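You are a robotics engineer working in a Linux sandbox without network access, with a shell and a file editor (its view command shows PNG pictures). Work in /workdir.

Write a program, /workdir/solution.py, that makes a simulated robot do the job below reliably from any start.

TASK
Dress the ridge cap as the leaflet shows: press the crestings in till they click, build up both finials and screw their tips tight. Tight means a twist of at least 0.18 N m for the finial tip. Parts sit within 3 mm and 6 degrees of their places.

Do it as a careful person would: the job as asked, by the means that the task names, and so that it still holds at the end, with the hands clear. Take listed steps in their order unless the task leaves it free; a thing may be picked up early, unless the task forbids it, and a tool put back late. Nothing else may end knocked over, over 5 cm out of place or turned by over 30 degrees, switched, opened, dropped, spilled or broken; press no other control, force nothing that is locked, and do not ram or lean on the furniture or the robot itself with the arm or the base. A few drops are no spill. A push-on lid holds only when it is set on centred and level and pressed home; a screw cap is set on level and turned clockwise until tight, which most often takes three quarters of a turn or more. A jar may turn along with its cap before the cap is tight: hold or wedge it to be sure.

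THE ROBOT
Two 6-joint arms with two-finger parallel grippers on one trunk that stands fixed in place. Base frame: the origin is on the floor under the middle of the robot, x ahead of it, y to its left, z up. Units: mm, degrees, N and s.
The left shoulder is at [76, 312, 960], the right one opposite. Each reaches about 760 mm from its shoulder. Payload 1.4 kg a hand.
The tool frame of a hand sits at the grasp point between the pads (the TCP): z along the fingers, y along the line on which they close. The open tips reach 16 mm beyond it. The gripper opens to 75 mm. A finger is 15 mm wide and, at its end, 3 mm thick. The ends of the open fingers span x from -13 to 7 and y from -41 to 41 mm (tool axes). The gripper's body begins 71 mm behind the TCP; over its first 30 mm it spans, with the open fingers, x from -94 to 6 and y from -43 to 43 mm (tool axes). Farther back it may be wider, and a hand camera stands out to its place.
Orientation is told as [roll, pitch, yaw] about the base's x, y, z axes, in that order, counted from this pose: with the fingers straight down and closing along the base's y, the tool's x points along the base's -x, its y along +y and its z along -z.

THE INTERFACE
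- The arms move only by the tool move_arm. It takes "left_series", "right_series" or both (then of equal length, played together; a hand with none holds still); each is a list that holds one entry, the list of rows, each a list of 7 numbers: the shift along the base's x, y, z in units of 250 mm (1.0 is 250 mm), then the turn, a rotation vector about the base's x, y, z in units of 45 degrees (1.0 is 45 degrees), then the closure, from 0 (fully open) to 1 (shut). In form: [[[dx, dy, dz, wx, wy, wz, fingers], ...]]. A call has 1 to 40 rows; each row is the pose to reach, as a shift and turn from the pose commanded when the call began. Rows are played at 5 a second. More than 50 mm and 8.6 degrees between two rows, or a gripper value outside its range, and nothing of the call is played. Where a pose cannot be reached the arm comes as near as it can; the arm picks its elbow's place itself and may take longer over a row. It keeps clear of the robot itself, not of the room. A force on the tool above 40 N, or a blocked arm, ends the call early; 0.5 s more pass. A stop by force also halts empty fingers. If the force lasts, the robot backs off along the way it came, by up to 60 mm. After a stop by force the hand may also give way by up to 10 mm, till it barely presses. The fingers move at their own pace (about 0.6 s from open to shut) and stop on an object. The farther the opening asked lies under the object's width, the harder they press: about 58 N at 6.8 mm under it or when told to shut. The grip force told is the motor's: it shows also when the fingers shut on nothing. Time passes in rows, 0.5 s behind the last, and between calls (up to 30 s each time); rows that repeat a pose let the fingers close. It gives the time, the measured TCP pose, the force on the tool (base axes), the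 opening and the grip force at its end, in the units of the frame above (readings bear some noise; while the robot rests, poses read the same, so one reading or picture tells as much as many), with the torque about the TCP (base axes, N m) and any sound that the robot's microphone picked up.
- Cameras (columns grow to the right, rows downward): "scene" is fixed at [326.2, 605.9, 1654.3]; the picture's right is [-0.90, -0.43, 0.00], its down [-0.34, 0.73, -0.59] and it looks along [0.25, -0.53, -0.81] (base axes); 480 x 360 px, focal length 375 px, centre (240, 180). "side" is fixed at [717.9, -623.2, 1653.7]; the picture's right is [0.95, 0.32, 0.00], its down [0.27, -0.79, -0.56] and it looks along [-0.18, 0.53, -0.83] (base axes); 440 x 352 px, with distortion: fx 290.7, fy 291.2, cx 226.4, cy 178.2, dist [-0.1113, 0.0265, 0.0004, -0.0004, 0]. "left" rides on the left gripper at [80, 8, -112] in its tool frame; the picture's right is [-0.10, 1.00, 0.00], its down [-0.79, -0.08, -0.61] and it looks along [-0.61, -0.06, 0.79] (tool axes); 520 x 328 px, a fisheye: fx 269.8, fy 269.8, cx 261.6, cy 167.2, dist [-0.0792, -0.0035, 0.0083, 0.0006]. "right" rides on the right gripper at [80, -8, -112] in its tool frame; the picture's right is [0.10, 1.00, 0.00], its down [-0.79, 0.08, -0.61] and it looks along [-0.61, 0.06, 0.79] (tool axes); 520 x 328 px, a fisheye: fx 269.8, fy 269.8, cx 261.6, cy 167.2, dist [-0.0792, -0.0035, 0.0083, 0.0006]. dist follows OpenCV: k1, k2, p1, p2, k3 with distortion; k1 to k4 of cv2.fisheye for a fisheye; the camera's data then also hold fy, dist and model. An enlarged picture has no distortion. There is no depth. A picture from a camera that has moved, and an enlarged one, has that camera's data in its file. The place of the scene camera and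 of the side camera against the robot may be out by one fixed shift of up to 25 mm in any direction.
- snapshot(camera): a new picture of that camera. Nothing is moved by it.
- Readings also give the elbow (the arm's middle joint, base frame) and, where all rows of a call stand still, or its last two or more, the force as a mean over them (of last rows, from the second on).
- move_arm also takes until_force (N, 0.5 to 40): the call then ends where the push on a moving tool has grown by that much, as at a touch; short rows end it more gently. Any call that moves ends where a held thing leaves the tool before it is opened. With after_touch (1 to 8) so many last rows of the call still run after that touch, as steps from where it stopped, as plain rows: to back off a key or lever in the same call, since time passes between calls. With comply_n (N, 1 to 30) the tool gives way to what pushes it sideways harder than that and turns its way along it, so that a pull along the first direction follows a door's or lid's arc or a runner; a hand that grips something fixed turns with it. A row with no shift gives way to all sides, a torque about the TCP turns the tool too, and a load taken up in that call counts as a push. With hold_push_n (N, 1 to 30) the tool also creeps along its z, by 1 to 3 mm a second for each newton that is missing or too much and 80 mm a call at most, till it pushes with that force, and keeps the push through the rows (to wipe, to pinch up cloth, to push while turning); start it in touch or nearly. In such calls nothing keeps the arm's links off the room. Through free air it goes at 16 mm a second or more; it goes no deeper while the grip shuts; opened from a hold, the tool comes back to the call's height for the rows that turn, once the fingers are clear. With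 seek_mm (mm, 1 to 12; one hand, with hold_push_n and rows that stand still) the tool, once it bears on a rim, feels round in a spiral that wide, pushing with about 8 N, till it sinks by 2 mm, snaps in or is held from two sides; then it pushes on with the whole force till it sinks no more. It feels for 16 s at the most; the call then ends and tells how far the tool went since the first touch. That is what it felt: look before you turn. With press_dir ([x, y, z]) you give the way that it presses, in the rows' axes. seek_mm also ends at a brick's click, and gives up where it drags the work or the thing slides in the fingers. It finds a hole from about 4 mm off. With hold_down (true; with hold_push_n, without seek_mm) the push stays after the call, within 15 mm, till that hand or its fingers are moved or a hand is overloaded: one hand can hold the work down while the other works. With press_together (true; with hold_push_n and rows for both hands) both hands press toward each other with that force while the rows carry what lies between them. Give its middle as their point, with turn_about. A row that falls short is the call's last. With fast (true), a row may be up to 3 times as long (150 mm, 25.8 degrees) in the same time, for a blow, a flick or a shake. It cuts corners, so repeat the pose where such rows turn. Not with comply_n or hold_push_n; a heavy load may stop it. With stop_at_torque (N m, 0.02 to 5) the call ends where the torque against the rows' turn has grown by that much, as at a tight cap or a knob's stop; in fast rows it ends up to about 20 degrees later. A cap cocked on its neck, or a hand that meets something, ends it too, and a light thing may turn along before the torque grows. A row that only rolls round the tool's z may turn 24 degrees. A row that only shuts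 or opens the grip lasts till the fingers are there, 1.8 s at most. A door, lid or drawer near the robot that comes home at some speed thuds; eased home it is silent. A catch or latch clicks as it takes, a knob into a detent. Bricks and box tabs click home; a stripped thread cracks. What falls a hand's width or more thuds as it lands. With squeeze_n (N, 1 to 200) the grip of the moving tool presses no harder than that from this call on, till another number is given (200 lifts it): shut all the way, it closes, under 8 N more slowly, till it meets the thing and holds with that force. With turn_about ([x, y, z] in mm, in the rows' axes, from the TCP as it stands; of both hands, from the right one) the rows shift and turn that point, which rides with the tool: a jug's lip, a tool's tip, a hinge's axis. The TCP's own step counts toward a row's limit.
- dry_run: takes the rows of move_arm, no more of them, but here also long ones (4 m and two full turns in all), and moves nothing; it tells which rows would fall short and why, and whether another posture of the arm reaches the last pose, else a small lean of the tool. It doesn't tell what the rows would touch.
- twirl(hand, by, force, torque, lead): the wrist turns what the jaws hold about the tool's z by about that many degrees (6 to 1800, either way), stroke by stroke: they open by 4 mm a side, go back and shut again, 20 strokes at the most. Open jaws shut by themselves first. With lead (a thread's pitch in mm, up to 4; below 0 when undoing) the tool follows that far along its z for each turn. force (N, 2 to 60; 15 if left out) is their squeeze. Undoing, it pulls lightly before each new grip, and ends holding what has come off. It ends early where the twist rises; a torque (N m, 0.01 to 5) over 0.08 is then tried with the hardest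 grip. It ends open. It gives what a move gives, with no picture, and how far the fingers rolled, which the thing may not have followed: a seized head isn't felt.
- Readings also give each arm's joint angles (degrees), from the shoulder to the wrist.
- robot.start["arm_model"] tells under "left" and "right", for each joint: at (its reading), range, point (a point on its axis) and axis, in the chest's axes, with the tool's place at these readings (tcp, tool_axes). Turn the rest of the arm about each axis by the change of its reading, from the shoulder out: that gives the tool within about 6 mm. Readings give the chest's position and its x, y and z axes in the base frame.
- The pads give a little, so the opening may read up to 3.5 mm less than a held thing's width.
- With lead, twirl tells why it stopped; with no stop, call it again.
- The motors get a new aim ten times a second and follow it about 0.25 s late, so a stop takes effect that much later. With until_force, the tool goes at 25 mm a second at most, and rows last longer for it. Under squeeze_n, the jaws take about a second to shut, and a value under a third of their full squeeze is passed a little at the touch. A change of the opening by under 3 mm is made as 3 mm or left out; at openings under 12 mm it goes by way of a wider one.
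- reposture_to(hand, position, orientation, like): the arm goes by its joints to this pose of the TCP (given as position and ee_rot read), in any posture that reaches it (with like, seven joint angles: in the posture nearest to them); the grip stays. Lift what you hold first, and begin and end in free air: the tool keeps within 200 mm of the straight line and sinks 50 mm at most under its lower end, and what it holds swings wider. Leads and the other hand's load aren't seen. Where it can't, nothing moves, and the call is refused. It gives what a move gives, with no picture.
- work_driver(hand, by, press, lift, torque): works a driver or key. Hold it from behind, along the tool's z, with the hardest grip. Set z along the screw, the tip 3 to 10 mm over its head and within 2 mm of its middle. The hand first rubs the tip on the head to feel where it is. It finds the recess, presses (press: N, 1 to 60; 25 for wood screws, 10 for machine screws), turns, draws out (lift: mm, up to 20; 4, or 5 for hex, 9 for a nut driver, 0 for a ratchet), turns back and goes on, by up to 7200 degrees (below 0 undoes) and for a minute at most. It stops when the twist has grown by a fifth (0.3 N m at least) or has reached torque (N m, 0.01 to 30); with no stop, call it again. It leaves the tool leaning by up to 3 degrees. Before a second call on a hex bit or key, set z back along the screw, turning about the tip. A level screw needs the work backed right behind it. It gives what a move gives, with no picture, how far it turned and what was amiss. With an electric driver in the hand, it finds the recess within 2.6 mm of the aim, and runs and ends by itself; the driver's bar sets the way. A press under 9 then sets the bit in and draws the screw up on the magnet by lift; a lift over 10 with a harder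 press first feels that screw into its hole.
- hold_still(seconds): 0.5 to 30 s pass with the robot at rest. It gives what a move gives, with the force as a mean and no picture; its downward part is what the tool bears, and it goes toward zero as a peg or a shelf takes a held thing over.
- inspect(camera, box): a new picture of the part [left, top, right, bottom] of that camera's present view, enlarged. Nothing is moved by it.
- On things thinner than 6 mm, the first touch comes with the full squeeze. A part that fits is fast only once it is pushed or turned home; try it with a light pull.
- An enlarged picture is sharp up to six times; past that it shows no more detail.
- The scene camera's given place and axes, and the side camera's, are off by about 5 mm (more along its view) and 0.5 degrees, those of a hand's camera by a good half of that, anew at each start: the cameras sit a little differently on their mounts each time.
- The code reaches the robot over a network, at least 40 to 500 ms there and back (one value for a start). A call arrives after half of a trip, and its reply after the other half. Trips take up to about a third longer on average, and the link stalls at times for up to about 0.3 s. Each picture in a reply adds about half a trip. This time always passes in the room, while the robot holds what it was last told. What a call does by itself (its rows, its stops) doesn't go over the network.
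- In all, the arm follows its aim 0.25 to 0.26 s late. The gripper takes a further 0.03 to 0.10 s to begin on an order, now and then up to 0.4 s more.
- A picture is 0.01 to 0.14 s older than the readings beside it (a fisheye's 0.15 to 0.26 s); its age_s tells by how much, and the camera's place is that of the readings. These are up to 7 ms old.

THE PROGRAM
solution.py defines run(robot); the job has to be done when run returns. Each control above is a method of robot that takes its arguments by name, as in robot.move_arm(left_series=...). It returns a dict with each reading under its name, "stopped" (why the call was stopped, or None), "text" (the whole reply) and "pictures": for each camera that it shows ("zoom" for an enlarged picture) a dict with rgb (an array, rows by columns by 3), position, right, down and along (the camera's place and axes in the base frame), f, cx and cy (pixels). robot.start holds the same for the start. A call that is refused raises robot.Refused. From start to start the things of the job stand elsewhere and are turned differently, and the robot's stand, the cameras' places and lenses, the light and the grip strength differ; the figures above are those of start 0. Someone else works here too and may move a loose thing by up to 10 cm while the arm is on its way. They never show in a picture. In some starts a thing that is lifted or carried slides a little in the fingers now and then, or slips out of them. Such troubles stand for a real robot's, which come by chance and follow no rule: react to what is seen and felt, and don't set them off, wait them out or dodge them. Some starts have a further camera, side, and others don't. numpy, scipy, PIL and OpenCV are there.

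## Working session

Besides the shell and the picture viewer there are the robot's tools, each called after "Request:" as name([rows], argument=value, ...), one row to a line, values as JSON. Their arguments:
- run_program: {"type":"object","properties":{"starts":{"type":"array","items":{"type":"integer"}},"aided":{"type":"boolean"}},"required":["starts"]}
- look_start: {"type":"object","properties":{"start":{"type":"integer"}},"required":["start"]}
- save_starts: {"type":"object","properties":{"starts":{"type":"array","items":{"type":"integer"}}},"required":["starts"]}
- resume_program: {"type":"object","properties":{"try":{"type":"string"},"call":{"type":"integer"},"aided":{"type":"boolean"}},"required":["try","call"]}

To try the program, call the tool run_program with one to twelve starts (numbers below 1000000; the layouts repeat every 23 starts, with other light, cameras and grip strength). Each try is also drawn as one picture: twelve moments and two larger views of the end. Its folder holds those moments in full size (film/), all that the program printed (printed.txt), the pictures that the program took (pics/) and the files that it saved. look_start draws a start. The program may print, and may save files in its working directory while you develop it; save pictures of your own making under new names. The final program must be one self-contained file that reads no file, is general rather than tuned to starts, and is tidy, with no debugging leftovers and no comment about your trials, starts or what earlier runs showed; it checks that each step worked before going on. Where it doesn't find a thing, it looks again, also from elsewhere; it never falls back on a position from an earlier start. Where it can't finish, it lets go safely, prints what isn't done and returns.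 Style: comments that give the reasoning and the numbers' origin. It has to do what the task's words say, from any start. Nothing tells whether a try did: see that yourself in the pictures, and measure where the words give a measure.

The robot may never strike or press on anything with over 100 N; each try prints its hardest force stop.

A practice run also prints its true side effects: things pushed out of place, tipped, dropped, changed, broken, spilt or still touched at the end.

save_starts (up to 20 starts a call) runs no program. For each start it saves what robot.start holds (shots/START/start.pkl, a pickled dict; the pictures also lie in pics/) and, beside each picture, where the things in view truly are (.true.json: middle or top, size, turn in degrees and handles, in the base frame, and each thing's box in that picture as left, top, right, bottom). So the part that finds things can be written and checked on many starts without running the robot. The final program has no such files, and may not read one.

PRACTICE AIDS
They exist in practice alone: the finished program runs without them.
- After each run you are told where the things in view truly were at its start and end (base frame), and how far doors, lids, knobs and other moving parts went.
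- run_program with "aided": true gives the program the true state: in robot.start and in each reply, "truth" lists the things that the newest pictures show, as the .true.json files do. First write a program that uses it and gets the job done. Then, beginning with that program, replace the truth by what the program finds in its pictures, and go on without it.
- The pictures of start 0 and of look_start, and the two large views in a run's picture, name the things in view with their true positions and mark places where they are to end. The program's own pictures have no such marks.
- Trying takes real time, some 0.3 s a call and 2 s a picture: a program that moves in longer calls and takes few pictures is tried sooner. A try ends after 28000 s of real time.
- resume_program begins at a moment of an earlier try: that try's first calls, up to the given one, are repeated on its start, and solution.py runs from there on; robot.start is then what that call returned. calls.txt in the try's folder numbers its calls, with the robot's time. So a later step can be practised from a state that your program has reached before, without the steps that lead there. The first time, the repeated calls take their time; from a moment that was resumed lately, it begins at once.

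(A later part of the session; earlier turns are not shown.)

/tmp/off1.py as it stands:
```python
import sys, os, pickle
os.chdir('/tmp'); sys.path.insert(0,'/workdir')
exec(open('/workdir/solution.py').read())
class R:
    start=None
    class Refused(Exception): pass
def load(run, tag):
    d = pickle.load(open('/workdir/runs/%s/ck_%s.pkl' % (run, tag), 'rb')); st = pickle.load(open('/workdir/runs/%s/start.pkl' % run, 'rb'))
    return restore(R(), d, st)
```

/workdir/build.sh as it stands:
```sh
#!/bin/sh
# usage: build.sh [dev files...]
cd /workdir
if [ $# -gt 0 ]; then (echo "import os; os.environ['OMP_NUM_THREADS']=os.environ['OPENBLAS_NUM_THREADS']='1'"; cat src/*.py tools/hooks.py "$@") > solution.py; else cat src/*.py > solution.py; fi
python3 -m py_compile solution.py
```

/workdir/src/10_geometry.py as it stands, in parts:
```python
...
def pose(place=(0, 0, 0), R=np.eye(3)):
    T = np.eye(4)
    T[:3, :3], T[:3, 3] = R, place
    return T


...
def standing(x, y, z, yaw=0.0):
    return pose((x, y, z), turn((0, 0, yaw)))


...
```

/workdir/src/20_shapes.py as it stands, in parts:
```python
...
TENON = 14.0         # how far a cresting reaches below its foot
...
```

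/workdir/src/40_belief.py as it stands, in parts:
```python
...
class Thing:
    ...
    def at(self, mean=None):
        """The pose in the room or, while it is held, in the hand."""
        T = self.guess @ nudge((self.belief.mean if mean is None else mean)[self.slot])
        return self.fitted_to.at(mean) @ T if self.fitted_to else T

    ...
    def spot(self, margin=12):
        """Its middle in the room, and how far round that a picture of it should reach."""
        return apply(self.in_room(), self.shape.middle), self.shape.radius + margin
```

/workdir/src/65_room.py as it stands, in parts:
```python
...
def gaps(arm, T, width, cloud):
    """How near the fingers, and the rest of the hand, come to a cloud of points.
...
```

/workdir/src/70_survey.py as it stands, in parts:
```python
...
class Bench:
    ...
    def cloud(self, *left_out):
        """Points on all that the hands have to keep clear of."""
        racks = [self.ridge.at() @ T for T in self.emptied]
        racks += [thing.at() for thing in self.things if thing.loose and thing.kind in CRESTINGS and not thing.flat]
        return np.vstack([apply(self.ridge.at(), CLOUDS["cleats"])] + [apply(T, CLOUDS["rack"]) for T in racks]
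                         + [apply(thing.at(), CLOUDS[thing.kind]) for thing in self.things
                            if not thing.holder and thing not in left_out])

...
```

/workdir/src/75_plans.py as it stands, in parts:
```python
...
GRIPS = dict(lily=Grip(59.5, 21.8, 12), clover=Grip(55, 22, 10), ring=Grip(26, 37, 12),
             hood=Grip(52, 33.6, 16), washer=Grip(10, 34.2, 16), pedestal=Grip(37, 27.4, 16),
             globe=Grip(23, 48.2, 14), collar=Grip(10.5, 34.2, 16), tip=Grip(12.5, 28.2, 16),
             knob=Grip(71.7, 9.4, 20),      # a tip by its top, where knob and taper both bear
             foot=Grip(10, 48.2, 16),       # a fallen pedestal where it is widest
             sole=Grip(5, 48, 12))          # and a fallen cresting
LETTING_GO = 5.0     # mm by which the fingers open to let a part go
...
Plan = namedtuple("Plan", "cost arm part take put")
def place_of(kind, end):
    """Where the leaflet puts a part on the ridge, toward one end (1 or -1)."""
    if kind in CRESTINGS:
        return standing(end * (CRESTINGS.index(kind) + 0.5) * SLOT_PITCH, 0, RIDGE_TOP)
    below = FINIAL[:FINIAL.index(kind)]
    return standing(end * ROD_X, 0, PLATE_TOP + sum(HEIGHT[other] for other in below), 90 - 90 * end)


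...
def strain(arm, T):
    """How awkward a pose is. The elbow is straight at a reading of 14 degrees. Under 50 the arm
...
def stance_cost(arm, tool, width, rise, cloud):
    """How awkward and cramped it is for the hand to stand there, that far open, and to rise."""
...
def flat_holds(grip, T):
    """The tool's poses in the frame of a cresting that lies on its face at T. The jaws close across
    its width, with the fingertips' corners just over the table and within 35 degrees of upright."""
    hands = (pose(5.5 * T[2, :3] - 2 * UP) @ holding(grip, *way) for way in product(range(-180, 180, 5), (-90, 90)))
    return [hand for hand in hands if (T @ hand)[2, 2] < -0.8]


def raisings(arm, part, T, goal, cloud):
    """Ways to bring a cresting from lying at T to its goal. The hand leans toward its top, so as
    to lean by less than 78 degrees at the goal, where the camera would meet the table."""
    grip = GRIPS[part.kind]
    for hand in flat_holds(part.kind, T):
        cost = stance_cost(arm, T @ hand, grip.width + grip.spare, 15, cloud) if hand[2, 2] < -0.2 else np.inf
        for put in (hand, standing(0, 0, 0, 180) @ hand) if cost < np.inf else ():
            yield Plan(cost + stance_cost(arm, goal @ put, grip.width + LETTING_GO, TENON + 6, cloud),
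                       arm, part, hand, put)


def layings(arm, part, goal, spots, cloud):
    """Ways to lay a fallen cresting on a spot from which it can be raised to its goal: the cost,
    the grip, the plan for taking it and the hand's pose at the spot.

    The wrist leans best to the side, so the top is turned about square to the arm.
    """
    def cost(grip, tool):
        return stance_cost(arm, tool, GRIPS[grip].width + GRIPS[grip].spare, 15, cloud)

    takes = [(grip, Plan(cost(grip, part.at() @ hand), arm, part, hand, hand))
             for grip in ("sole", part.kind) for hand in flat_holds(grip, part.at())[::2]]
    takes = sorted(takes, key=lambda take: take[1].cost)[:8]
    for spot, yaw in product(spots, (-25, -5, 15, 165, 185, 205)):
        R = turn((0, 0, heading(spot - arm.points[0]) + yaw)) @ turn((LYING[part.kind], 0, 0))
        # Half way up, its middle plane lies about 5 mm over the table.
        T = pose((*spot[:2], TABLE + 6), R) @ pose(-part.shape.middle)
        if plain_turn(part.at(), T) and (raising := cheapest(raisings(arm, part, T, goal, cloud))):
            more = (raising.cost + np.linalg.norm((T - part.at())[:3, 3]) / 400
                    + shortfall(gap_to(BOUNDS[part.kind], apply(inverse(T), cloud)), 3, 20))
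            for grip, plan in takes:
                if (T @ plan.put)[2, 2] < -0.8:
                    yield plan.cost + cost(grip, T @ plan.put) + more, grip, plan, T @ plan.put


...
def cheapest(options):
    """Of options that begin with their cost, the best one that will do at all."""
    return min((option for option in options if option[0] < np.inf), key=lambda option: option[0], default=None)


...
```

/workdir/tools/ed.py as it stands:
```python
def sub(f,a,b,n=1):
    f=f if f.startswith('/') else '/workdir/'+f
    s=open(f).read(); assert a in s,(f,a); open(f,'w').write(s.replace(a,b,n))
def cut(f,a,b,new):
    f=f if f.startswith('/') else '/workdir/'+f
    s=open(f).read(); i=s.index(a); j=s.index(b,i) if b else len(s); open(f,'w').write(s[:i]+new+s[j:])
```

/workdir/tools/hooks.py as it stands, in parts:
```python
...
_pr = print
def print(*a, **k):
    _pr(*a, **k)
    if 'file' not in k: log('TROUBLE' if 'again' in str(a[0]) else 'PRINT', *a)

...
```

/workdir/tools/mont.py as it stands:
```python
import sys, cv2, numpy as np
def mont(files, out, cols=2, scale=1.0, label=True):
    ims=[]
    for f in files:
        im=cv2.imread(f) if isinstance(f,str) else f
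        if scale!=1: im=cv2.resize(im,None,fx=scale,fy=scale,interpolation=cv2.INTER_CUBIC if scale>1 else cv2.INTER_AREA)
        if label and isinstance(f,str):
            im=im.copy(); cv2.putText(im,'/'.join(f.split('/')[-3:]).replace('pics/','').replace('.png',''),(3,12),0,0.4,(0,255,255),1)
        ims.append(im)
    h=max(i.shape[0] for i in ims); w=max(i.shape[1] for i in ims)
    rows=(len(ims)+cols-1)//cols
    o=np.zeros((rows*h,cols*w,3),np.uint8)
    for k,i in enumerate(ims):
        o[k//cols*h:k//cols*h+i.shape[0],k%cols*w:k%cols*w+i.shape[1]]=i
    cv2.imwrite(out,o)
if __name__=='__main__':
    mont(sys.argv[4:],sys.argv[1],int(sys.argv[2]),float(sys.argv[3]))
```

```bash
cd /workdir && cat > /tmp/t1.py <<'EOF'
exec(open('/tmp/off1.py').read())
for run, n in (('067_start189', 427), ('067_start185', 570)):
    b = load(run, 'trouble%d' % n)
    part = [t for t in b.things if t.flat and t.kind == 'clover'][0]; cloud = b.cloud(part)
    _pr([(t.kind, t.at()[:3,3].round().tolist()) for t in b.things if t is not part and np.linalg.norm((t.at()-part.at())[:3,3])<110], [(b.ridge.at()@T)[:3,3].round().tolist() for T in b.emptied])
    for arm in b.arms:
        ok = []
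        for hand in flat_holds('sole', part.at())[::2]:
            T = part.at() @ hand
            if strain(arm, T) < np.inf: ok.append((round(-np.degrees(np.arcsin(T[2,0]))), round(float(strain(arm, T)),1), np.round(gaps(arm, T, 60, cloud)).tolist()))
        _pr(run, arm.name, ok)
EOF
python3 /tmp/t1.py; ls runs/067_start189/lost* runs/067_start185/lost*; python3 tools/mont.py v/m.png 2 1.3 runs/067_start189/lost_clover_left.png runs/067_start185/lost_clover_right.png
```

```text
[] [[509.0, 79.0, 760.0], [454.0, -244.0, 760.0], [485.0, 10.0, 760.0], [456.0, -101.0, 760.0]]
067_start189 left [(34, 1.2, [-1.0, 17.0]), (-29, 0.5, [-2.0, 5.0]), (-19, 1.0, [-2.0, 20.0])]
067_start189 right [(31, 0.3, [-0.0, 39.0])]
[] [[541.0, 71.0, 759.0], [546.0, -241.0, 760.0], [529.0, -0.0, 760.0], [499.0, -105.0, 760.0]]
067_start185 left [(31, 0.2, [-2.0, 49.0])]
067_start185 right [(21, 0.1, [-2.0, 43.0]), (31, 0.0, [-2.0, 49.0])]
runs/067_start185/lost_clover_left.png
runs/067_start185/lost_clover_right.png
runs/067_start185/lost_lily_left.png
runs/067_start185/lost_lily_right.png
runs/067_start185/lost_ring_left.png
runs/067_start185/lost_ring_right.png
runs/067_start189/lost_clover_left.png
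runs/067_start189/lost_clover_right.png
```

View /workdir/v/m.png

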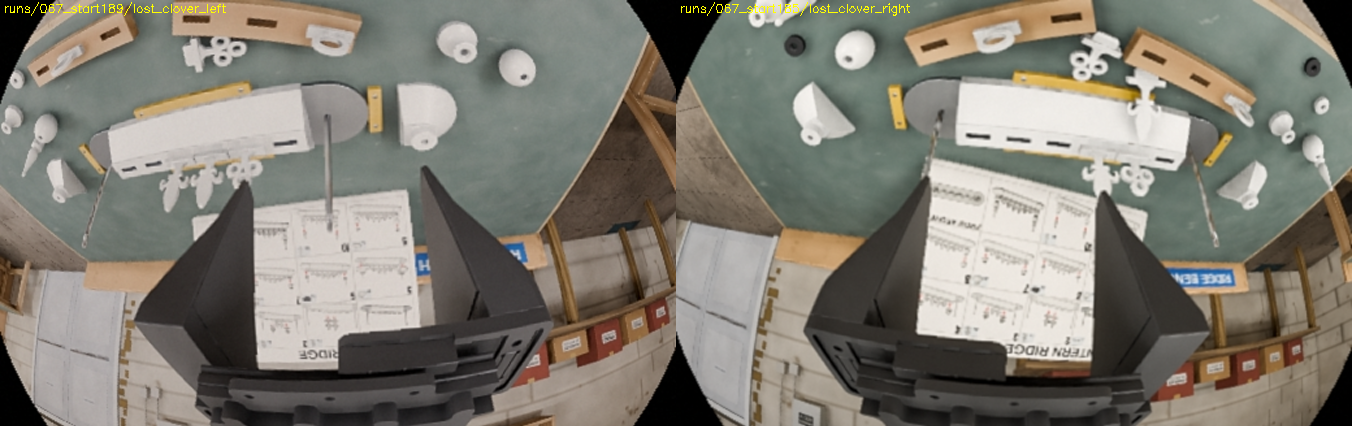

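```bash
cd /workdir && PYTHONPATH=tools python3 - <<'EOF'
from ed import *
f='src/75_plans.py'
sub(f,'''def raisings(arm, part, T, goal, cloud):''','''def squeeze_cost(arm, grip, tool, cloud):
    """The stance_cost at a fallen cresting. It mostly lies close by a rack or a cleat, on which
    the tapered back of a finger may slide by 3 mm."""
    return stance_cost(arm, tool, GRIPS[grip].width + GRIPS[grip].spare - 6, 15, cloud)


def raisings(arm, part, T, goal, cloud):''')
sub(f,'''    grip = GRIPS[part.kind]
    for hand in flat_holds(part.kind, T):
        cost = stance_cost(arm, T @ hand, grip.width + grip.spare, 15, cloud) if hand[2, 2] < -0.2 else np.inf
        for put in (hand, standing(0, 0, 0, 180) @ hand) if cost < np.inf else ():
            yield Plan(cost + stance_cost(arm, goal @ put, grip.width + LETTING_GO, TENON + 6, cloud),
                       arm, part, hand, put)
''','''    width = GRIPS[part.kind].width + LETTING_GO
    for hand in flat_holds(part.kind, T):
        cost = squeeze_cost(arm, part.kind, T @ hand, cloud) if hand[2, 2] < -0.2 else np.inf
        for put in (hand, standing(0, 0, 0, 180) @ hand) if cost < np.inf else ():
            yield Plan(cost + stance_cost(arm, goal @ put, width, TENON + 6, cloud), arm, part, hand, put)
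''')
sub(f,'''    def cost(grip, tool):
        return stance_cost(arm, tool, GRIPS[grip].width + GRIPS[grip].spare, 15, cloud)

    takes = [(grip, Plan(cost(grip, part.at() @ hand), arm, part, hand, hand))
             for grip in ("sole", part.kind) for hand in flat_holds(grip, part.at())[::2]]
''','''    takes = [(grip, Plan(squeeze_cost(arm, grip, part.at() @ hand, cloud), arm, part, hand, hand))
             for grip in ("sole", part.kind) for hand in flat_holds(grip, part.at())]
''')
sub(f,"plan.cost + cost(grip, T @ plan.put) + more,","plan.cost + squeeze_cost(arm, grip, T @ plan.put, cloud) + more,")
EOF
./build.sh tools/x17.py; awk 'length>120{print FILENAME": "FNR}' src/*.py; cat > /tmp/t1.py <<'EOF'
exec(open('/tmp/off1.py').read())
for run, n in (('067_start189', 427), ('067_start185', 570)):
    b = load(run, 'trouble%d' % n)
    part = [t for t in b.things if t.flat and t.kind == 'clover'][0]; cloud = b.cloud(part)
    for arm, end in product(b.arms, (1, -1)):
        goal = b.ridge.at() @ place_of('clover', end); t0 = time.time()
        spots = [part.spot()[0]] + [T[:3, 3] for _, T in b.spots(arm, part, pose(arm.points[0]))[:12]]
        r = cheapest(layings(arm, part, goal, spots, b.cloud(part, *[t for t in b.things if t.kind == 'clover'])))
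        _pr(run, arm.name, end, r and (round(r[0], 1), r[1], r[3][:3, 3].round()), '%.0fs' % (time.time() - t0))
EOF
python3 /tmp/t1.py
```

```text
067_start189 left 1 (np.float64(3.2), 'clover', array([452., 188., 758.])) 11s
067_start189 left -1 None 9s
067_start189 right 1 (np.float64(4.7), 'clover', array([ 515., -153.,  757.])) 11s
067_start189 right -1 (np.float64(4.6), 'clover', array([ 515., -153.,  757.])) 11s
067_start185 left 1 None 13s
067_start185 left -1 None 9s
067_start185 right 1 (np.float64(2.4), 'clover', array([ 462., -560.,  757.])) 12s
067_start185 right -1 (np.float64(2.8), 'clover', array([ 462., -560.,  757.])) 12s
```

Request:
run_program(starts=[184,185,186,188,190,191,192,194], aided=true)

```text
start 184: the program ran to its end; ended at 569 s after 396 calls; force stops 0; side effects: none; picture: runs/068_start184/film.png
truly, at the start (base frame, mm): end hood middle [773.0, 346.0, 767.0], turned 68.0 degrees; weather washer middle [454.0, 254.0, 744.0], turned 76.0 degrees; finial pedestal middle [571.0, 234.0, 758.0], turned 84.0 degrees; finial globe middle [560.0, 321.0, 762.0], turned 56.0 degrees; finial collar middle [453.0, 318.0, 746.0], turned 77.0 degrees; end hood middle [676.0, -370.0, 767.0], turned -94.0 degrees; weather washer middle [650.0, -468.0, 744.0], turned -98.0 degrees; finial pedestal middle [459.0, -441.0, 758.0], turned -117.0 degrees; finial globe middle [574.0, -339.0, 762.0], turned -76.0 degrees; finial collar middle [494.0, -323.0, 746.0], turned -77.0 degrees; lily cresting middle [527.0, 68.0, 793.0], turned -97.0 degrees; clover cresting middle [518.0, -4.0, 783.0], turned -97.0 degrees; ring cresting middle [536.0, 139.0, 774.0], turned -97.0 degrees; finial tip middle [538.0, 441.0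, 779.0], turned -117.0 degrees; lily cresting middle [514.0, -238.0, 793.0], turned -99.0 degrees; clover cresting middle [537.0, -96.0, 783.0], turned -99.0 degrees
truly, at the end (base frame, mm): end hood middle [773.0, 346.0, 767.0], turned 68.0 degrees; weather washer middle [454.0, 254.0, 744.0], turned 76.0 degrees; finial pedestal middle [571.0, 234.0, 758.0], turned 84.0 degrees; finial globe middle [560.0, 321.0, 762.0], turned 56.0 degrees; finial collar middle [453.0, 318.0, 746.0], turned 77.0 degrees; end hood middle [676.0, -370.0, 767.0], turned -94.0 degrees; weather washer middle [650.0, -468.0, 744.0], turned -98.0 degrees; finial pedestal middle [459.0, -441.0, 758.0], turned -117.0 degrees; finial globe middle [574.0, -339.0, 762.0], turned -76.0 degrees; finial collar middle [494.0, -323.0, 746.0], turned -77.0 degrees; lily cresting middle [574.0, -15.0, 746.0], turned -172.0 degrees; clover cresting middle [670.0, 25.0, 816.0], turned -90.0 degrees; ring cresting middle [561.0, 59.0, 756.0], turned 12.0 degrees; finial tip middle [538.0, 441.0, 779.0], turned -117.0 degrees; lily cresting middle [514.0, -239.0, 793.0], turned -99.0 degrees; clover cresting middle [670.0, -125.0, 816.0], turned -90.0 degrees
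Trying again: the lily isn't in the hand.
Trying again: the left arm is held up.
Trying again: the left arm is held up.
Trying again: the left arm is held up.
Trying again: the clover isn't in the hand.
Trying again: the ring isn't in the hand.
Trying again: the ring can't be reached.
Trying again: the ring can't be reached.
Trying again: the ring can't be reached.

start 185: the program ran to its end; ended at 1335 s after 795 calls; force stops 0; side effects: none; picture: runs/068_start185/film.png
truly, at the start (base frame, mm): end hood middle [737.0, 316.0, 767.0], turned 76.0 degrees; weather washer middle [450.0, 264.0, 744.0], turned 91.0 degrees; finial pedestal middle [573.0, 277.0, 758.0], turned 98.0 degrees; finial globe middle [581.0, 378.0, 762.0], turned 124.0 degrees; finial collar middle [500.0, 339.0, 746.0], turned 74.0 degrees; end hood middle [685.0, -429.0, 767.0], turned -64.0 degrees; weather washer middle [550.0, -427.0, 744.0], turned -87.0 degrees; finial pedestal middle [478.0, -451.0, 758.0], turned -119.0 degrees; finial globe middle [558.0, -327.0, 762.0], turned -85.0 degrees; finial collar middle [436.0, -308.0, 746.0], turned -92.0 degrees; lily cresting middle [548.0, 81.0, 793.0], turned -99.0 degrees; clover cresting middle [536.0, 10.0, 783.0], turned -99.0 degrees; ring cresting middle [559.0, 152.0, 774.0], turned -99.0 degrees; finial tip middle [612.0, 449.0, 779.0], turned -66.0 degrees; lily cresting middle [558.0, -231.0, 793.0], turned -70.0 degrees; clover cresting middle [509.0, -96.0, 783.0], turned -70.0 degrees
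truly, at the end (base frame, mm): end hood middle [737.0, 316.0, 767.0], turned 76.0 degrees; weather washer middle [450.0, 264.0, 744.0], turned 91.0 degrees; finial pedestal middle [573.0, 277.0, 758.0], turned 98.0 degrees; finial globe middle [581.0, 378.0, 762.0], turned 124.0 degrees; finial collar middle [500.0, 339.0, 746.0], turned 74.0 degrees; end hood middle [685.0, -429.0, 767.0], turned -64.0 degrees; weather washer middle [550.0, -427.0, 744.0], turned -87.0 degrees; finial pedestal middle [478.0, -451.0, 758.0], turned -119.0 degrees; finial globe middle [558.0, -327.0, 762.0], turned -85.0 degrees; finial collar middle [436.0, -308.0, 746.0], turned -92.0 degrees; lily cresting middle [585.0, -93.0, 755.0], turned 120.0 degrees; clover cresting middle [553.0, 17.0, 764.0], turned -8.0 degrees; ring cresting middle [593.0, 84.0, 754.0], turned -141.0 degrees; finial tip middle [612.0, 449.0, 779.0], turned -66.0 degrees; lily cresting middle [670.0, -25.0, 825.0], turned -90.0 degrees; clover cresting middle [509.0, -96.0, 783.0], turned -70.0 degrees
Trying again: the lily isn't in the hand.
Trying again: no lily is to be seen.
Trying again: no lily is to be seen.
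Trying again: no lily is to be seen.
Trying again: no lily is to be seen.
Trying again: the clover isn't in the hand.
Trying again: the clover can't be reached.
Trying again: the clover can't be reached.
Trying again: the clover can't be reached.
Trying again: the ring isn't in the hand.
Trying again: the ring can't be reached.
Trying again: the ring can't be reached.
Trying again: the ring can't be reached.

start 186: the program ran to its end; ended at 1057 s after 677 calls; force stops 0; side effects: none; picture: runs/068_start186/film.png
truly, at the start (base frame, mm): end hood middle [765.0, 298.0, 767.0], turned 54.0 degrees; weather washer middle [451.0, 246.0, 744.0], turned 113.0 degrees; finial pedestal middle [561.0, 126.0, 758.0], turned 119.0 degrees; finial globe middle [551.0, 354.0, 762.0], turned 84.0 degrees; finial collar middle [547.0, 289.0, 746.0], turned 82.0 degrees; end hood middle [749.0, -373.0, 767.0], turned -84.0 degrees; weather washer middle [611.0, -492.0, 744.0], turned -118.0 degrees; finial pedestal middle [504.0, -464.0, 758.0], turned -99.0 degrees; finial globe middle [552.0, -339.0, 762.0], turned -103.0 degrees; finial collar middle [459.0, -332.0, 746.0], turned -73.0 degrees; lily cresting middle [477.0, 85.0, 793.0], turned -87.0 degrees; clover cresting middle [480.0, 13.0, 783.0], turned -87.0 degrees; ring cresting middle [473.0, 157.0, 774.0], turned -87.0 degrees; finial tip middle [486.0, 364.0, 779.0], turned -66.0 degrees; lily cresting middle [494.0, -249.0, 793.0], turned -101.0 degrees; clover cresting middle [522.0, -108.0, 783.0], turned -101.0 degrees
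truly, at the end (base frame, mm): end hood middle [765.0, 298.0, 767.0], turned 54.0 degrees; weather washer middle [451.0, 246.0, 744.0], turned 113.0 degrees; finial pedestal middle [561.0, 126.0, 758.0], turned 119.0 degrees; finial globe middle [551.0, 354.0, 762.0], turned 84.0 degrees; finial collar middle [547.0, 289.0, 746.0], turned 82.0 degrees; end hood middle [749.0, -373.0, 767.0], turned -84.0 degrees; weather washer middle [611.0, -492.0, 744.0], turned -118.0 degrees; finial pedestal middle [504.0, -464.0, 758.0], turned -99.0 degrees; finial globe middle [552.0, -339.0, 762.0], turned -103.0 degrees; finial collar middle [459.0, -332.0, 746.0], turned -73.0 degrees; lily cresting middle [670.0, -25.0, 825.0], turned -90.0 degrees; clover cresting middle [670.0, 25.0, 816.0], turned -90.0 degrees; ring cresting middle [670.0, 75.0, 806.0], turned -89.0 degrees; finial tip middle [486.0, 364.0, 779.0], turned -66.0 degrees; lily cresting middle [670.0, -75.0, 825.0], turned -90.0 degrees; clover cresting middle [670.0, -125.0, 816.0], turned 90.0 degrees
Trying again: the lily isn't in the hand.
Trying again: the clover isn't in the hand.
Trying again: the hand doesn't come to rest at the clover.
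Trying again: the ring isn't in the hand.

start 188: the program ran to its end; ended at 759 s after 490 calls; force stops 0; side effects: none; picture: runs/068_start188/film.png
truly, at the start (base frame, mm): end hood middle [792.0, 262.0, 767.0], turned 76.0 degrees; weather washer middle [474.0, 231.0, 744.0], turned 71.0 degrees; finial pedestal middle [576.0, 282.0, 758.0], turned 81.0 degrees; finial globe middle [639.0, 364.0, 762.0], turned 103.0 degrees; finial collar middle [459.0, 306.0, 746.0], turned 58.0 degrees; end hood middle [811.0, -459.0, 767.0], turned -58.0 degrees; weather washer middle [555.0, -495.0, 744.0], turned -68.0 degrees; finial pedestal middle [460.0, -403.0, 758.0], turned -82.0 degrees; finial globe middle [635.0, -377.0, 762.0], turned -66.0 degrees; finial collar middle [509.0, -331.0, 746.0], turned -54.0 degrees; lily cresting middle [479.0, 89.0, 793.0], turned -70.0 degrees; clover cresting middle [504.0, 22.0, 783.0], turned -70.0 degrees; ring cresting middle [455.0, 157.0, 774.0], turned -70.0 degrees; finial tip middle [560.0, 399.0, 779.0], turned -99.0 degrees; lily cresting middle [504.0, -229.0, 793.0], turned -80.0 degrees; clover cresting middle [478.0, -87.0, 783.0], turned -80.0 degrees
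truly, at the end (base frame, mm): end hood middle [792.0, 262.0, 767.0], turned 76.0 degrees; weather washer middle [474.0, 231.0, 744.0], turned 71.0 degrees; finial pedestal middle [576.0, 282.0, 758.0], turned 81.0 degrees; finial globe middle [639.0, 364.0, 762.0], turned 103.0 degrees; finial collar middle [459.0, 306.0, 746.0], turned 58.0 degrees; end hood middle [811.0, -459.0, 767.0], turned -58.0 degrees; weather washer middle [555.0, -495.0, 744.0], turned -68.0 degrees; finial pedestal middle [460.0, -403.0, 758.0], turned -82.0 degrees; finial globe middle [635.0, -377.0, 762.0], turned -66.0 degrees; finial collar middle [509.0, -331.0, 746.0], turned -54.0 degrees; lily cresting middle [552.0, 28.0, 746.0], turned -173.0 degrees; clover cresting middle [670.0, 25.0, 816.0], turned -89.0 degrees; ring cresting middle [669.0, 75.0, 806.0], turned -88.0 degrees; finial tip middle [560.0, 399.0, 779.0], turned -99.0 degrees; lily cresting middle [504.0, -229.0, 793.0], turned -80.0 degrees; clover cresting middle [670.0, -125.0, 816.0], turned -90.0 degrees
Trying again: the lily isn't in the hand.
Trying again: the lily can't be reached.
Trying again: the lily can't be reached.
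Trying again: the lily can't be reached.
Trying again: the clover isn't in the hand.
Trying again: the ring isn't in the hand.

start 190: the program ran to its end; ended at 1947 s after 1031 calls; force stops 0; side effects: none; picture: runs/068_start190/film.png
truly, at the start (base frame, mm): end hood middle [773.0, 342.0, 767.0], turned 60.0 degrees; weather washer middle [604.0, 322.0, 744.0], turned 106.0 degrees; finial pedestal middle [591.0, 224.0, 758.0], turned 90.0 degrees; finial globe middle [627.0, 390.0, 762.0], turned 97.0 degrees; finial collar middle [486.0, 279.0, 746.0], turned 87.0 degrees; end hood middle [745.0, -371.0, 767.0], turned -98.0 degrees; weather washer middle [621.0, -406.0, 744.0], turned -112.0 degrees; finial pedestal middle [480.0, -432.0, 758.0], turned -61.0 degrees; finial globe middle [552.0, -291.0, 762.0], turned -75.0 degrees; finial collar middle [558.0, -360.0, 746.0], turned -68.0 degrees; lily cresting middle [510.0, 83.0, 793.0], turned -82.0 degrees; clover cresting middle [520.0, 12.0, 783.0], turned -82.0 degrees; ring cresting middle [501.0, 155.0, 774.0], turned -82.0 degrees; finial tip middle [548.0, 445.0, 779.0], turned -114.0 degrees; lily cresting middle [466.0, -219.0, 793.0], turned -85.0 degrees; clover cresting middle [453.0, -75.0, 783.0], turned -85.0 degrees
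truly, at the end (base frame, mm): end hood middle [773.0, 342.0, 767.0], turned 60.0 degrees; weather washer middle [604.0, 322.0, 744.0], turned 106.0 degrees; finial pedestal middle [591.0, 224.0, 758.0], turned 90.0 degrees; finial globe middle [627.0, 390.0, 762.0], turned 97.0 degrees; finial collar middle [486.0, 279.0, 746.0], turned 87.0 degrees; end hood middle [745.0, -371.0, 767.0], turned -98.0 degrees; weather washer middle [621.0, -406.0, 744.0], turned -112.0 degrees; finial pedestal middle [480.0, -432.0, 758.0], turned -61.0 degrees; finial globe middle [552.0, -291.0, 762.0], turned -75.0 degrees; finial collar middle [558.0, -360.0, 746.0], turned -68.0 degrees; lily cresting middle [549.0, -48.0, 746.0], turned 150.0 degrees; clover cresting middle [584.0, 34.0, 749.0], turned -48.0 degrees; ring cresting middle [670.0, 74.0, 806.0], turned -90.0 degrees; finial tip middle [548.0, 445.0, 779.0], turned -114.0 degrees; lily cresting middle [465.0, -218.0, 793.0], turned -85.0 degrees; clover cresting middle [670.0, 24.0, 816.0], turned -90.0 degrees
Trying again: the lily isn't in the hand.
Trying again: the lily isn't where it was.
Trying again: the lily isn't where it was.
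Trying again: the lily isn't where it was.
Trying again: the clover isn't in the hand.
Trying again: the hand doesn't come to rest at the clover.
Trying again: the hand doesn't come to rest at the clover.
Trying again: the clover isn't where it was.
Trying again: no clover is to be seen.
Trying again: no clover is to be seen.
Trying again: no clover is to be seen.
Trying again: no clover is to be seen.
Trying again: the ring isn't in the hand.

start 191: the program ran to its end; ended at 971 s after 763 calls; force stops 0; side effects: ridge clover1 on the floor; picture: runs/068_start191/film.png
truly, at the start (base frame, mm): end hood middle [758.0, 357.0, 767.0], turned 107.0 degrees; weather washer middle [477.0, 251.0, 744.0], turned 68.0 degrees; finial pedestal middle [564.0, 263.0, 758.0], turned 67.0 degrees; finial globe middle [640.0, 278.0, 762.0], turned 74.0 degrees; finial collar middle [501.0, 348.0, 746.0], turned 66.0 degrees; end hood middle [681.0, -483.0, 767.0], turned -98.0 degrees; weather washer middle [537.0, -438.0, 744.0], turned -95.0 degrees; finial pedestal middle [468.0, -448.0, 758.0], turned -91.0 degrees; finial globe middle [630.0, -383.0, 762.0], turned -87.0 degrees; finial collar middle [578.0, -253.0, 746.0], turned -90.0 degrees; lily cresting middle [471.0, 70.0, 793.0], turned -80.0 degrees; clover cresting middle [483.0, -1.0, 783.0], turned -80.0 degrees; ring cresting middle [459.0, 141.0, 774.0], turned -80.0 degrees; finial tip middle [603.0, 425.0, 779.0], turned -103.0 degrees; lily cresting middle [512.0, -233.0, 793.0], turned -93.0 degrees; clover cresting middle [520.0, -89.0, 783.0], turned -93.0 degrees
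truly, at the end (base frame, mm): end hood middle [758.0, 357.0, 767.0], turned 107.0 degrees; weather washer middle [477.0, 251.0, 744.0], turned 68.0 degrees; finial pedestal middle [564.0, 263.0, 758.0], turned 67.0 degrees; finial globe middle [640.0, 278.0, 762.0], turned 74.0 degrees; finial collar middle [501.0, 348.0, 746.0], turned 66.0 degrees; end hood middle [681.0, -483.0, 767.0], turned -98.0 degrees; weather washer middle [537.0, -438.0, 744.0], turned -95.0 degrees; finial pedestal middle [468.0, -448.0, 758.0], turned -91.0 degrees; finial globe middle [630.0, -383.0, 762.0], turned -87.0 degrees; finial collar middle [577.0, -254.0, 746.0], turned -90.0 degrees; lily cresting middle [670.0, -25.0, 825.0], turned -91.0 degrees; clover cresting middle [670.0, 25.0, 816.0], turned -90.0 degrees; ring cresting middle [670.0, 75.0, 806.0], turned -89.0 degrees; finial tip middle [603.0, 425.0, 779.0], turned -103.0 degrees; lily cresting middle [670.0, -75.0, 825.0], turned -90.0 degrees; clover cresting middle [702.0, -418.0, 23.0], turned -37.0 degrees
Trying again: the lily isn't in the hand.
Trying again: the clover isn't in the hand.
Trying again: no clover is to be seen.
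Trying again: no clover is to be seen.
Trying again: no clover is to be seen.
Trying again: the ring isn't in the hand.

start 192: the program ran to its end; ended at 564 s after 491 calls; force stops 0; side effects: none; picture: runs/068_start192/film.png
truly, at the start (base frame, mm): end hood middle [779.0, 318.0, 767.0], turned 105.0 degrees; weather washer middle [572.0, 230.0, 744.0], turned 119.0 degrees; finial pedestal middle [663.0, 269.0, 758.0], turned 98.0 degrees; finial globe middle [568.0, 382.0, 762.0], turned 112.0 degrees; finial collar middle [473.0, 279.0, 746.0], turned 108.0 degrees; end hood middle [753.0, -444.0, 767.0], turned -86.0 degrees; weather washer middle [561.0, -408.0, 744.0], turned -124.0 degrees; finial pedestal middle [471.0, -407.0, 758.0], turned -86.0 degrees; finial globe middle [539.0, -312.0, 762.0], turned -112.0 degrees; finial collar middle [460.0, -335.0, 746.0], turned -70.0 degrees; lily cresting middle [516.0, 82.0, 793.0], turned -113.0 degrees; clover cresting middle [488.0, 15.0, 783.0], turned -113.0 degrees; ring cresting middle [544.0, 148.0, 774.0], turned -113.0 degrees; finial tip middle [544.0, 303.0, 779.0], turned -125.0 degrees; lily cresting middle [463.0, -192.0, 793.0], turned -123.0 degrees; clover cresting middle [540.0, -70.0, 783.0], turned -123.0 degrees
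truly, at the end (base frame, mm): end hood middle [779.0, 318.0, 767.0], turned 105.0 degrees; weather washer middle [572.0, 230.0, 744.0], turned 119.0 degrees; finial pedestal middle [663.0, 269.0, 758.0], turned 98.0 degrees; finial globe middle [568.0, 382.0, 762.0], turned 112.0 degrees; finial collar middle [473.0, 279.0, 746.0], turned 108.0 degrees; end hood middle [753.0, -444.0, 767.0], turned -86.0 degrees; weather washer middle [561.0, -408.0, 744.0], turned -124.0 degrees; finial pedestal middle [471.0, -407.0, 758.0], turned -86.0 degrees; finial globe middle [539.0, -312.0, 762.0], turned -112.0 degrees; finial collar middle [460.0, -335.0, 746.0], turned -70.0 degrees; lily cresting middle [670.0, -25.0, 825.0], turned -90.0 degrees; clover cresting middle [670.0, 25.0, 816.0], turned -90.0 degrees; ring cresting middle [670.0, 75.0, 806.0], turned -90.0 degrees; finial tip middle [544.0, 303.0, 779.0], turned -125.0 degrees; lily cresting middle [670.0, -75.0, 825.0], turned -90.0 degrees; clover cresting middle [670.0, -125.0, 816.0], turned -91.0 degrees
Trying again: the lily isn't in the hand.
Trying again: the clover isn't in the hand.
Trying again: the ring isn't in the hand.

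start 194: the program ran to its end; ended at 1813 s after 968 calls; force stops 0; side effects: none; picture: runs/068_start194/film.png
truly, at the start (base frame, mm): end hood middle [691.0, 341.0, 767.0], turned 102.0 degrees; weather washer middle [561.0, 283.0, 744.0], turned 85.0 degrees; finial pedestal middle [549.0, 197.0, 758.0], turned 94.0 degrees; finial globe middle [701.0, 249.0, 762.0], turned 94.0 degrees; finial collar middle [574.0, 345.0, 746.0], turned 93.0 degrees; end hood middle [676.0, -413.0, 767.0], turned -119.0 degrees; weather washer middle [589.0, -522.0, 744.0], turned -114.0 degrees; finial pedestal middle [455.0, -407.0, 758.0], turned -67.0 degrees; finial globe middle [531.0, -325.0, 762.0], turned -101.0 degrees; finial collar middle [450.0, -263.0, 746.0], turned -72.0 degrees; lily cresting middle [458.0, 60.0, 793.0], turned -93.0 degrees; clover cresting middle [454.0, -12.0, 783.0], turned -93.0 degrees; ring cresting middle [463.0, 132.0, 774.0], turned -93.0 degrees; finial tip middle [445.0, 396.0, 779.0], turned -127.0 degrees; lily cresting middle [543.0, -247.0, 793.0], turned -86.0 degrees; clover cresting middle [533.0, -104.0, 783.0], turned -86.0 degrees
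truly, at the end (base frame, mm): end hood middle [691.0, 341.0, 767.0], turned 102.0 degrees; weather washer middle [561.0, 283.0, 744.0], turned 85.0 degrees; finial pedestal middle [549.0, 197.0, 758.0], turned 94.0 degrees; finial globe middle [701.0, 249.0, 762.0], turned 94.0 degrees; finial collar middle [574.0, 345.0, 746.0], turned 93.0 degrees; end hood middle [676.0, -413.0, 767.0], turned -119.0 degrees; weather washer middle [589.0, -522.0, 744.0], turned -114.0 degrees; finial pedestal middle [455.0, -407.0, 758.0], turned -67.0 degrees; finial globe middle [531.0, -325.0, 762.0], turned -101.0 degrees; finial collar middle [450.0, -263.0, 746.0], turned -72.0 degrees; lily cresting middle [588.0, 59.0, 748.0], turned -14.0 degrees; clover cresting middle [576.0, -29.0, 749.0], turned -90.0 degrees; ring cresting middle [669.0, 75.0, 806.0], turned -90.0 degrees; finial tip middle [445.0, 396.0, 779.0], turned -127.0 degrees; lily cresting middle [670.0, -25.0, 825.0], turned -90.0 degrees; clover cresting middle [533.0, -104.0, 783.0], turned -87.0 degrees
Trying again: the lily isn't in the hand.
Trying again: no lily is to be seen.
Trying again: no lily is to be seen.
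Trying again: no lily is to be seen.
Trying again: no lily is to be seen.
Trying again: the clover isn't in the hand.
Trying again: the clover can't be reached.
Trying again: the clover can't be reached.
Trying again: the clover can't be reached.
Trying again: the ring isn't in the hand.
Trying again: no ring is to be seen.
Trying again: the ring isn't where it was.
Trying again: the ring can't be reached.
```

```bash
cd /workdir; W=130 ./E 068 "DROPPED|LAID|Error|TROUBLE|FITTED|GAVEUP" 60 | sed -e 's/FITTED \([a-z]* -\?1\).*/FITTED \1/' -e 's/Trying again: //' -e 's/^\[\([0-9]*\) [0-9]*s\]/\1/' -e 's/TROUBLE //' | awk '/^==/{printf "\n%s\n", $2; next} /DROPPED/{printf "\n  %s", $0; next} {printf " | %s", $0}' | cut -c1-420
```

```text
runs/068_start184

  99 DROPPED right ('lily', 1) 0.1 [530.07 76.45 821.97] | 101 the lily isn't in the hand. | 114 the left arm is held up. | 126 the left arm is held up. | 138 the left arm is held up. | 150 GAVEUP lily 1 the left arm is held up [([531, -2, 782], 91), ([514, -238, 793], 0)]
  189 DROPPED left ('clover', 1) 0 [510.92 15.75 798.47] | 191 the clover isn't in the hand. | 245 FITTED clover 1 | 293 FITTED clover -1
  313 DROPPED left ('ring', 1) 0.35 [568.86 138.92 949.18] | 315 the ring isn't in the hand. | 347 LAID False | 347 the ring can't be reached. | 365 LAID False | 365 the ring can't be reached. | 365 LAID False | 365 the ring can't be reached. | 384 LAID False | 384 GAVEUP ring 1 the ring can't be reached [([561, 59, 756], 106)]
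runs/068_start185

  85 DROPPED right ('lily', 1) 0.35 [584.46 32.29 833.15] | 87 the lily isn't in the hand. | 218 FITTED lily 1 | 283 no lily is to be seen. | 349 no lily is to be seen. | 432 no lily is to be seen. | 496 no lily is to be seen. | 582 GAVEUP lily -1 no lily is to be seen [([585, -93, 755], 104), ([670, -25, 825], 0)]
  616 DROPPED left ('clover', 1) 0.6 [612.02 2.46 907.25] | 618 the clover isn't in the hand. | 629 LAID False | 629 the clover can't be reached. | 647 LAID False | 647 the clover can't be reached. | 647 LAID False | 647 the clover can't be reached. | 665 LAID False | 665 GAVEUP clover 1 the clover can't be reached [([554, 17, 764], 94), ([509, -96, 783], 0)]
  703 DROPPED left ('ring', 1) 0.6 [612.11 89.84 944.88] | 705 the ring isn't in the hand. | 746 LAID False | 746 the ring can't be reached. | 764 LAID False | 764 the ring can't be reached. | 764 LAID False | 764 the ring can't be reached. | 783 LAID False | 783 GAVEUP ring 1 the ring can't be reached [([593, 84, 754], 105)]
runs/068_start186
 | 136 FITTED lily 1
  160 DROPPED right ('lily', 0) 0 [ 494.73 -254.41 804.31] | 162 the lily isn't in the hand. | 247 FITTED lily -1 | 297 FITTED clover 1
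  322 DROPPED right ('clover', 0) 0.6 [ 609.98 -130. 906.6 ] | 324 the clover isn't in the hand. | 389 the hand doesn't come to rest at the clover. | 476 LAID True | 558 FITTED clover -1
  578 DROPPED left ('ring', 1) 0 [482.84 145.03 807.64] | 580 the ring isn't in the hand. | 636 FITTED ring 1 | 677 FITTED ring -1
runs/068_start188

  88 DROPPED right ('lily', 1) 0.1 [502.26 66.89 846.32] | 90 the lily isn't in the hand. | 153 LAID False | 153 the lily can't be reached. | 171 LAID False | 171 the lily can't be reached. | 171 LAID False | 171 the lily can't be reached. | 189 LAID False | 189 GAVEUP lily 1 the lily can't be reached [([517, 21, 782], 91), ([504, -229, 793], 0)]
  222 DROPPED left ('clover', 1) 0.35 [563.67 14.4 813.02] | 224 the clover isn't in the hand. | 287 FITTED clover 1 | 331 FITTED clover -1
  353 DROPPED left ('ring', 1) 0.1 [478.34 139.39 954.26] | 355 the ring isn't in the hand. | 435 FITTED ring 1 | 490 FITTED ring -1
runs/068_start190

  88 DROPPED right ('lily', 1) 0.1 [510.8 70.86 850.71] | 90 the lily isn't in the hand. | 104 the lily isn't where it was. | 134 the lily isn't where it was. | 146 the lily isn't where it was. | 176 GAVEUP lily 1 the lily isn't where it was [([520, 69, 805], 0), ([466, -219, 793], 0)]
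  212 DROPPED left ('clover', 1) 0.2 [540.1 13.39 808.85] | 214 the clover isn't in the hand. | 282 the hand doesn't come to rest at the clover. | 358 the hand doesn't come to rest at the clover. | 366 the clover isn't where it was. | 503 FITTED clover 1 | 573 no clover is to be seen. | 643 no clover is to be seen. | 731 no clover is to be seen. | 801 no clover is to be seen. | 868 LAID False | 868 GAVEUP clover -1 t
  958 DROPPED right ('ring', 0) 0.2 [ 488.09 -150.31 832.23] | 960 the ring isn't in the hand. | 1031 FITTED ring -1
runs/068_start191
 | 118 FITTED lily 1
  140 DROPPED right ('lily', 0) 0.35 [ 551.65 -177.13 860.91] | 142 the lily isn't in the hand. | 223 FITTED lily -1 | 279 FITTED clover 1
  303 DROPPED right ('clover', 0) 0.1 [516.37 -96.58 897.97] | 305 the clover isn't in the hand. | 363 no clover is to be seen. | 437 no clover is to be seen. | 493 no clover is to be seen. | 568 GAVEUP clover -1 no clover is to be seen [([670, 25, 816], 0), ([702, -418, 23], 92)] | 628 FITTED ring 1
```

```bash
cd /workdir && ./F 068_start184 99 116 200 | head -30; python3 - <<'EOF'
import pickle, numpy as np
np.set_printoptions(precision=1, suppress=True, linewidth=200)
M = pickle.load(open('/workdir/runs/068_start184/moves.pkl','rb'))
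for m in M:
    if 98 <= m['n'] <= 116: print(m['n'], m['arm'], m['by'], m['done'], m['tool'][:3,3], m['q'], m['aims'][-1])
EOF
```

```text
[99 211s] DROPPED right ('lily', 1) 0.1 [530.07 76.45 821.97]
[101 213s] TROUBLE Trying again: the lily isn't in the hand.
[104 216s] EXTRA {'left hand out of reach, approached as far as the arm can': 'row 12 (row 12: the arm would meet the other arm; short by 20 mm and 1 degrees)'}
[106 217s] EXTRA {'left hand out of reach, approached as far as the arm can': 'row 1 (row 1: the arm would meet the other arm; short by 24 mm and 2 degrees)'}
[108 218s] EXTRA {'left hand out of reach, approached as far as the arm can': 'row 1 (row 1: the arm would meet the other arm; short by 23 mm and 2 degrees)'}
[110 219s] EXTRA {'left hand out of reach, approached as far as the arm can': 'row 1 (row 1: the arm would meet the other arm; short by 24 mm and 2 degrees)'}
[112 220s] EXTRA {'left hand out of reach, approached as far as the arm can': 'row 1 (row 1: the arm would meet the other arm; short by 24 mm and 2 degrees)'}
[114 221s] EXTRA {'left hand out of reach, approached as far as the arm can': 'row 1 (row 1: the arm would meet the other arm; short by 24 mm and 2 degrees)'}
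[114 221s] TROUBLE Trying again: the left arm is held up.
[114 221s] REORIENT [665.5 -24.84 740.07]
[116 222s] EXTRA {'left hand out of reach, approached as far as the arm can': 'row 1 (row 1: the arm would meet the other arm; short by 24 mm and 2 degrees)'}
98 right follow True [508.1  87.8 884.3] [ 48.9  49.7  67.6  21.  134.3  36.3] [ 49.   47.4  67.2  21.4 134.4  36.4]
99 right follow True [523.2  77.7 888.7] [ 46.8  49.2  67.9  19.1 132.7  34. ] [ 46.6  47.   68.9  17.8 131.7  33. ]
100 right grip True [522.7  78.2 889.6] [ 46.8  48.8  68.5  18.5 132.3  33.6] [ 46.6  47.   68.9  17.8 131.7  33. ]
101 right grip True [522.7  78.2 889.6] [ 46.8  48.8  68.5  18.5 132.3  33.6] [ 46.6  47.   68.9  17.8 131.7  33. ]
102 right rest True [522.3  78.7 889. ] [ 46.9  49.   68.3  18.7 132.3  33.7] [ 46.8  48.8  68.5  18.5 132.3  33.6]
103 right grip True [522.3  78.8 889. ] [ 46.9  49.   68.1  18.8 132.4  33.8] [ 46.8  48.8  68.5  18.5 132.3  33.6]
104 left follow False [ 433.   232.3 1007.1] [12.5 14.6 82.1 58.1 95.7 18.9] [22.3 32.4 57.5 68.2 97.1 23.6]
106 left follow False [ 432.8  233.7 1007.5] [12.5 14.6 81.9 58.4 95.6 18.9] [22.5 32.4 57.5 68.3 97.2 23.8]
108 left follow False [ 432.9  233.1 1007.2] [12.6 14.6 82.  58.3 95.6 18.9] [22.5 32.4 57.5 68.3 97.2 23.8]
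110 left follow False [ 432.8  233.2 1007.3] [12.5 14.6 81.9 58.3 95.6 18.9] [22.5 32.4 57.5 68.3 97.2 23.8]
112 left follow False [ 432.9  233.2 1007.3] [12.5 14.6 81.9 58.4 95.6 18.9] [22.5 32.4 57.5 68.3 97.2 23.8]
114 left follow False [ 432.9  233.2 1007.3] [12.5 14.6 81.9 58.4 95.6 18.9] [22.5 32.4 57.5 68.3 97.2 23.8]
116 left follow False [ 433.   233.1 1007.3] [12.5 14.6 81.9 58.4 95.6 18.9] [22.5 32.4 57.5 68.3 97.2 23.8]
```

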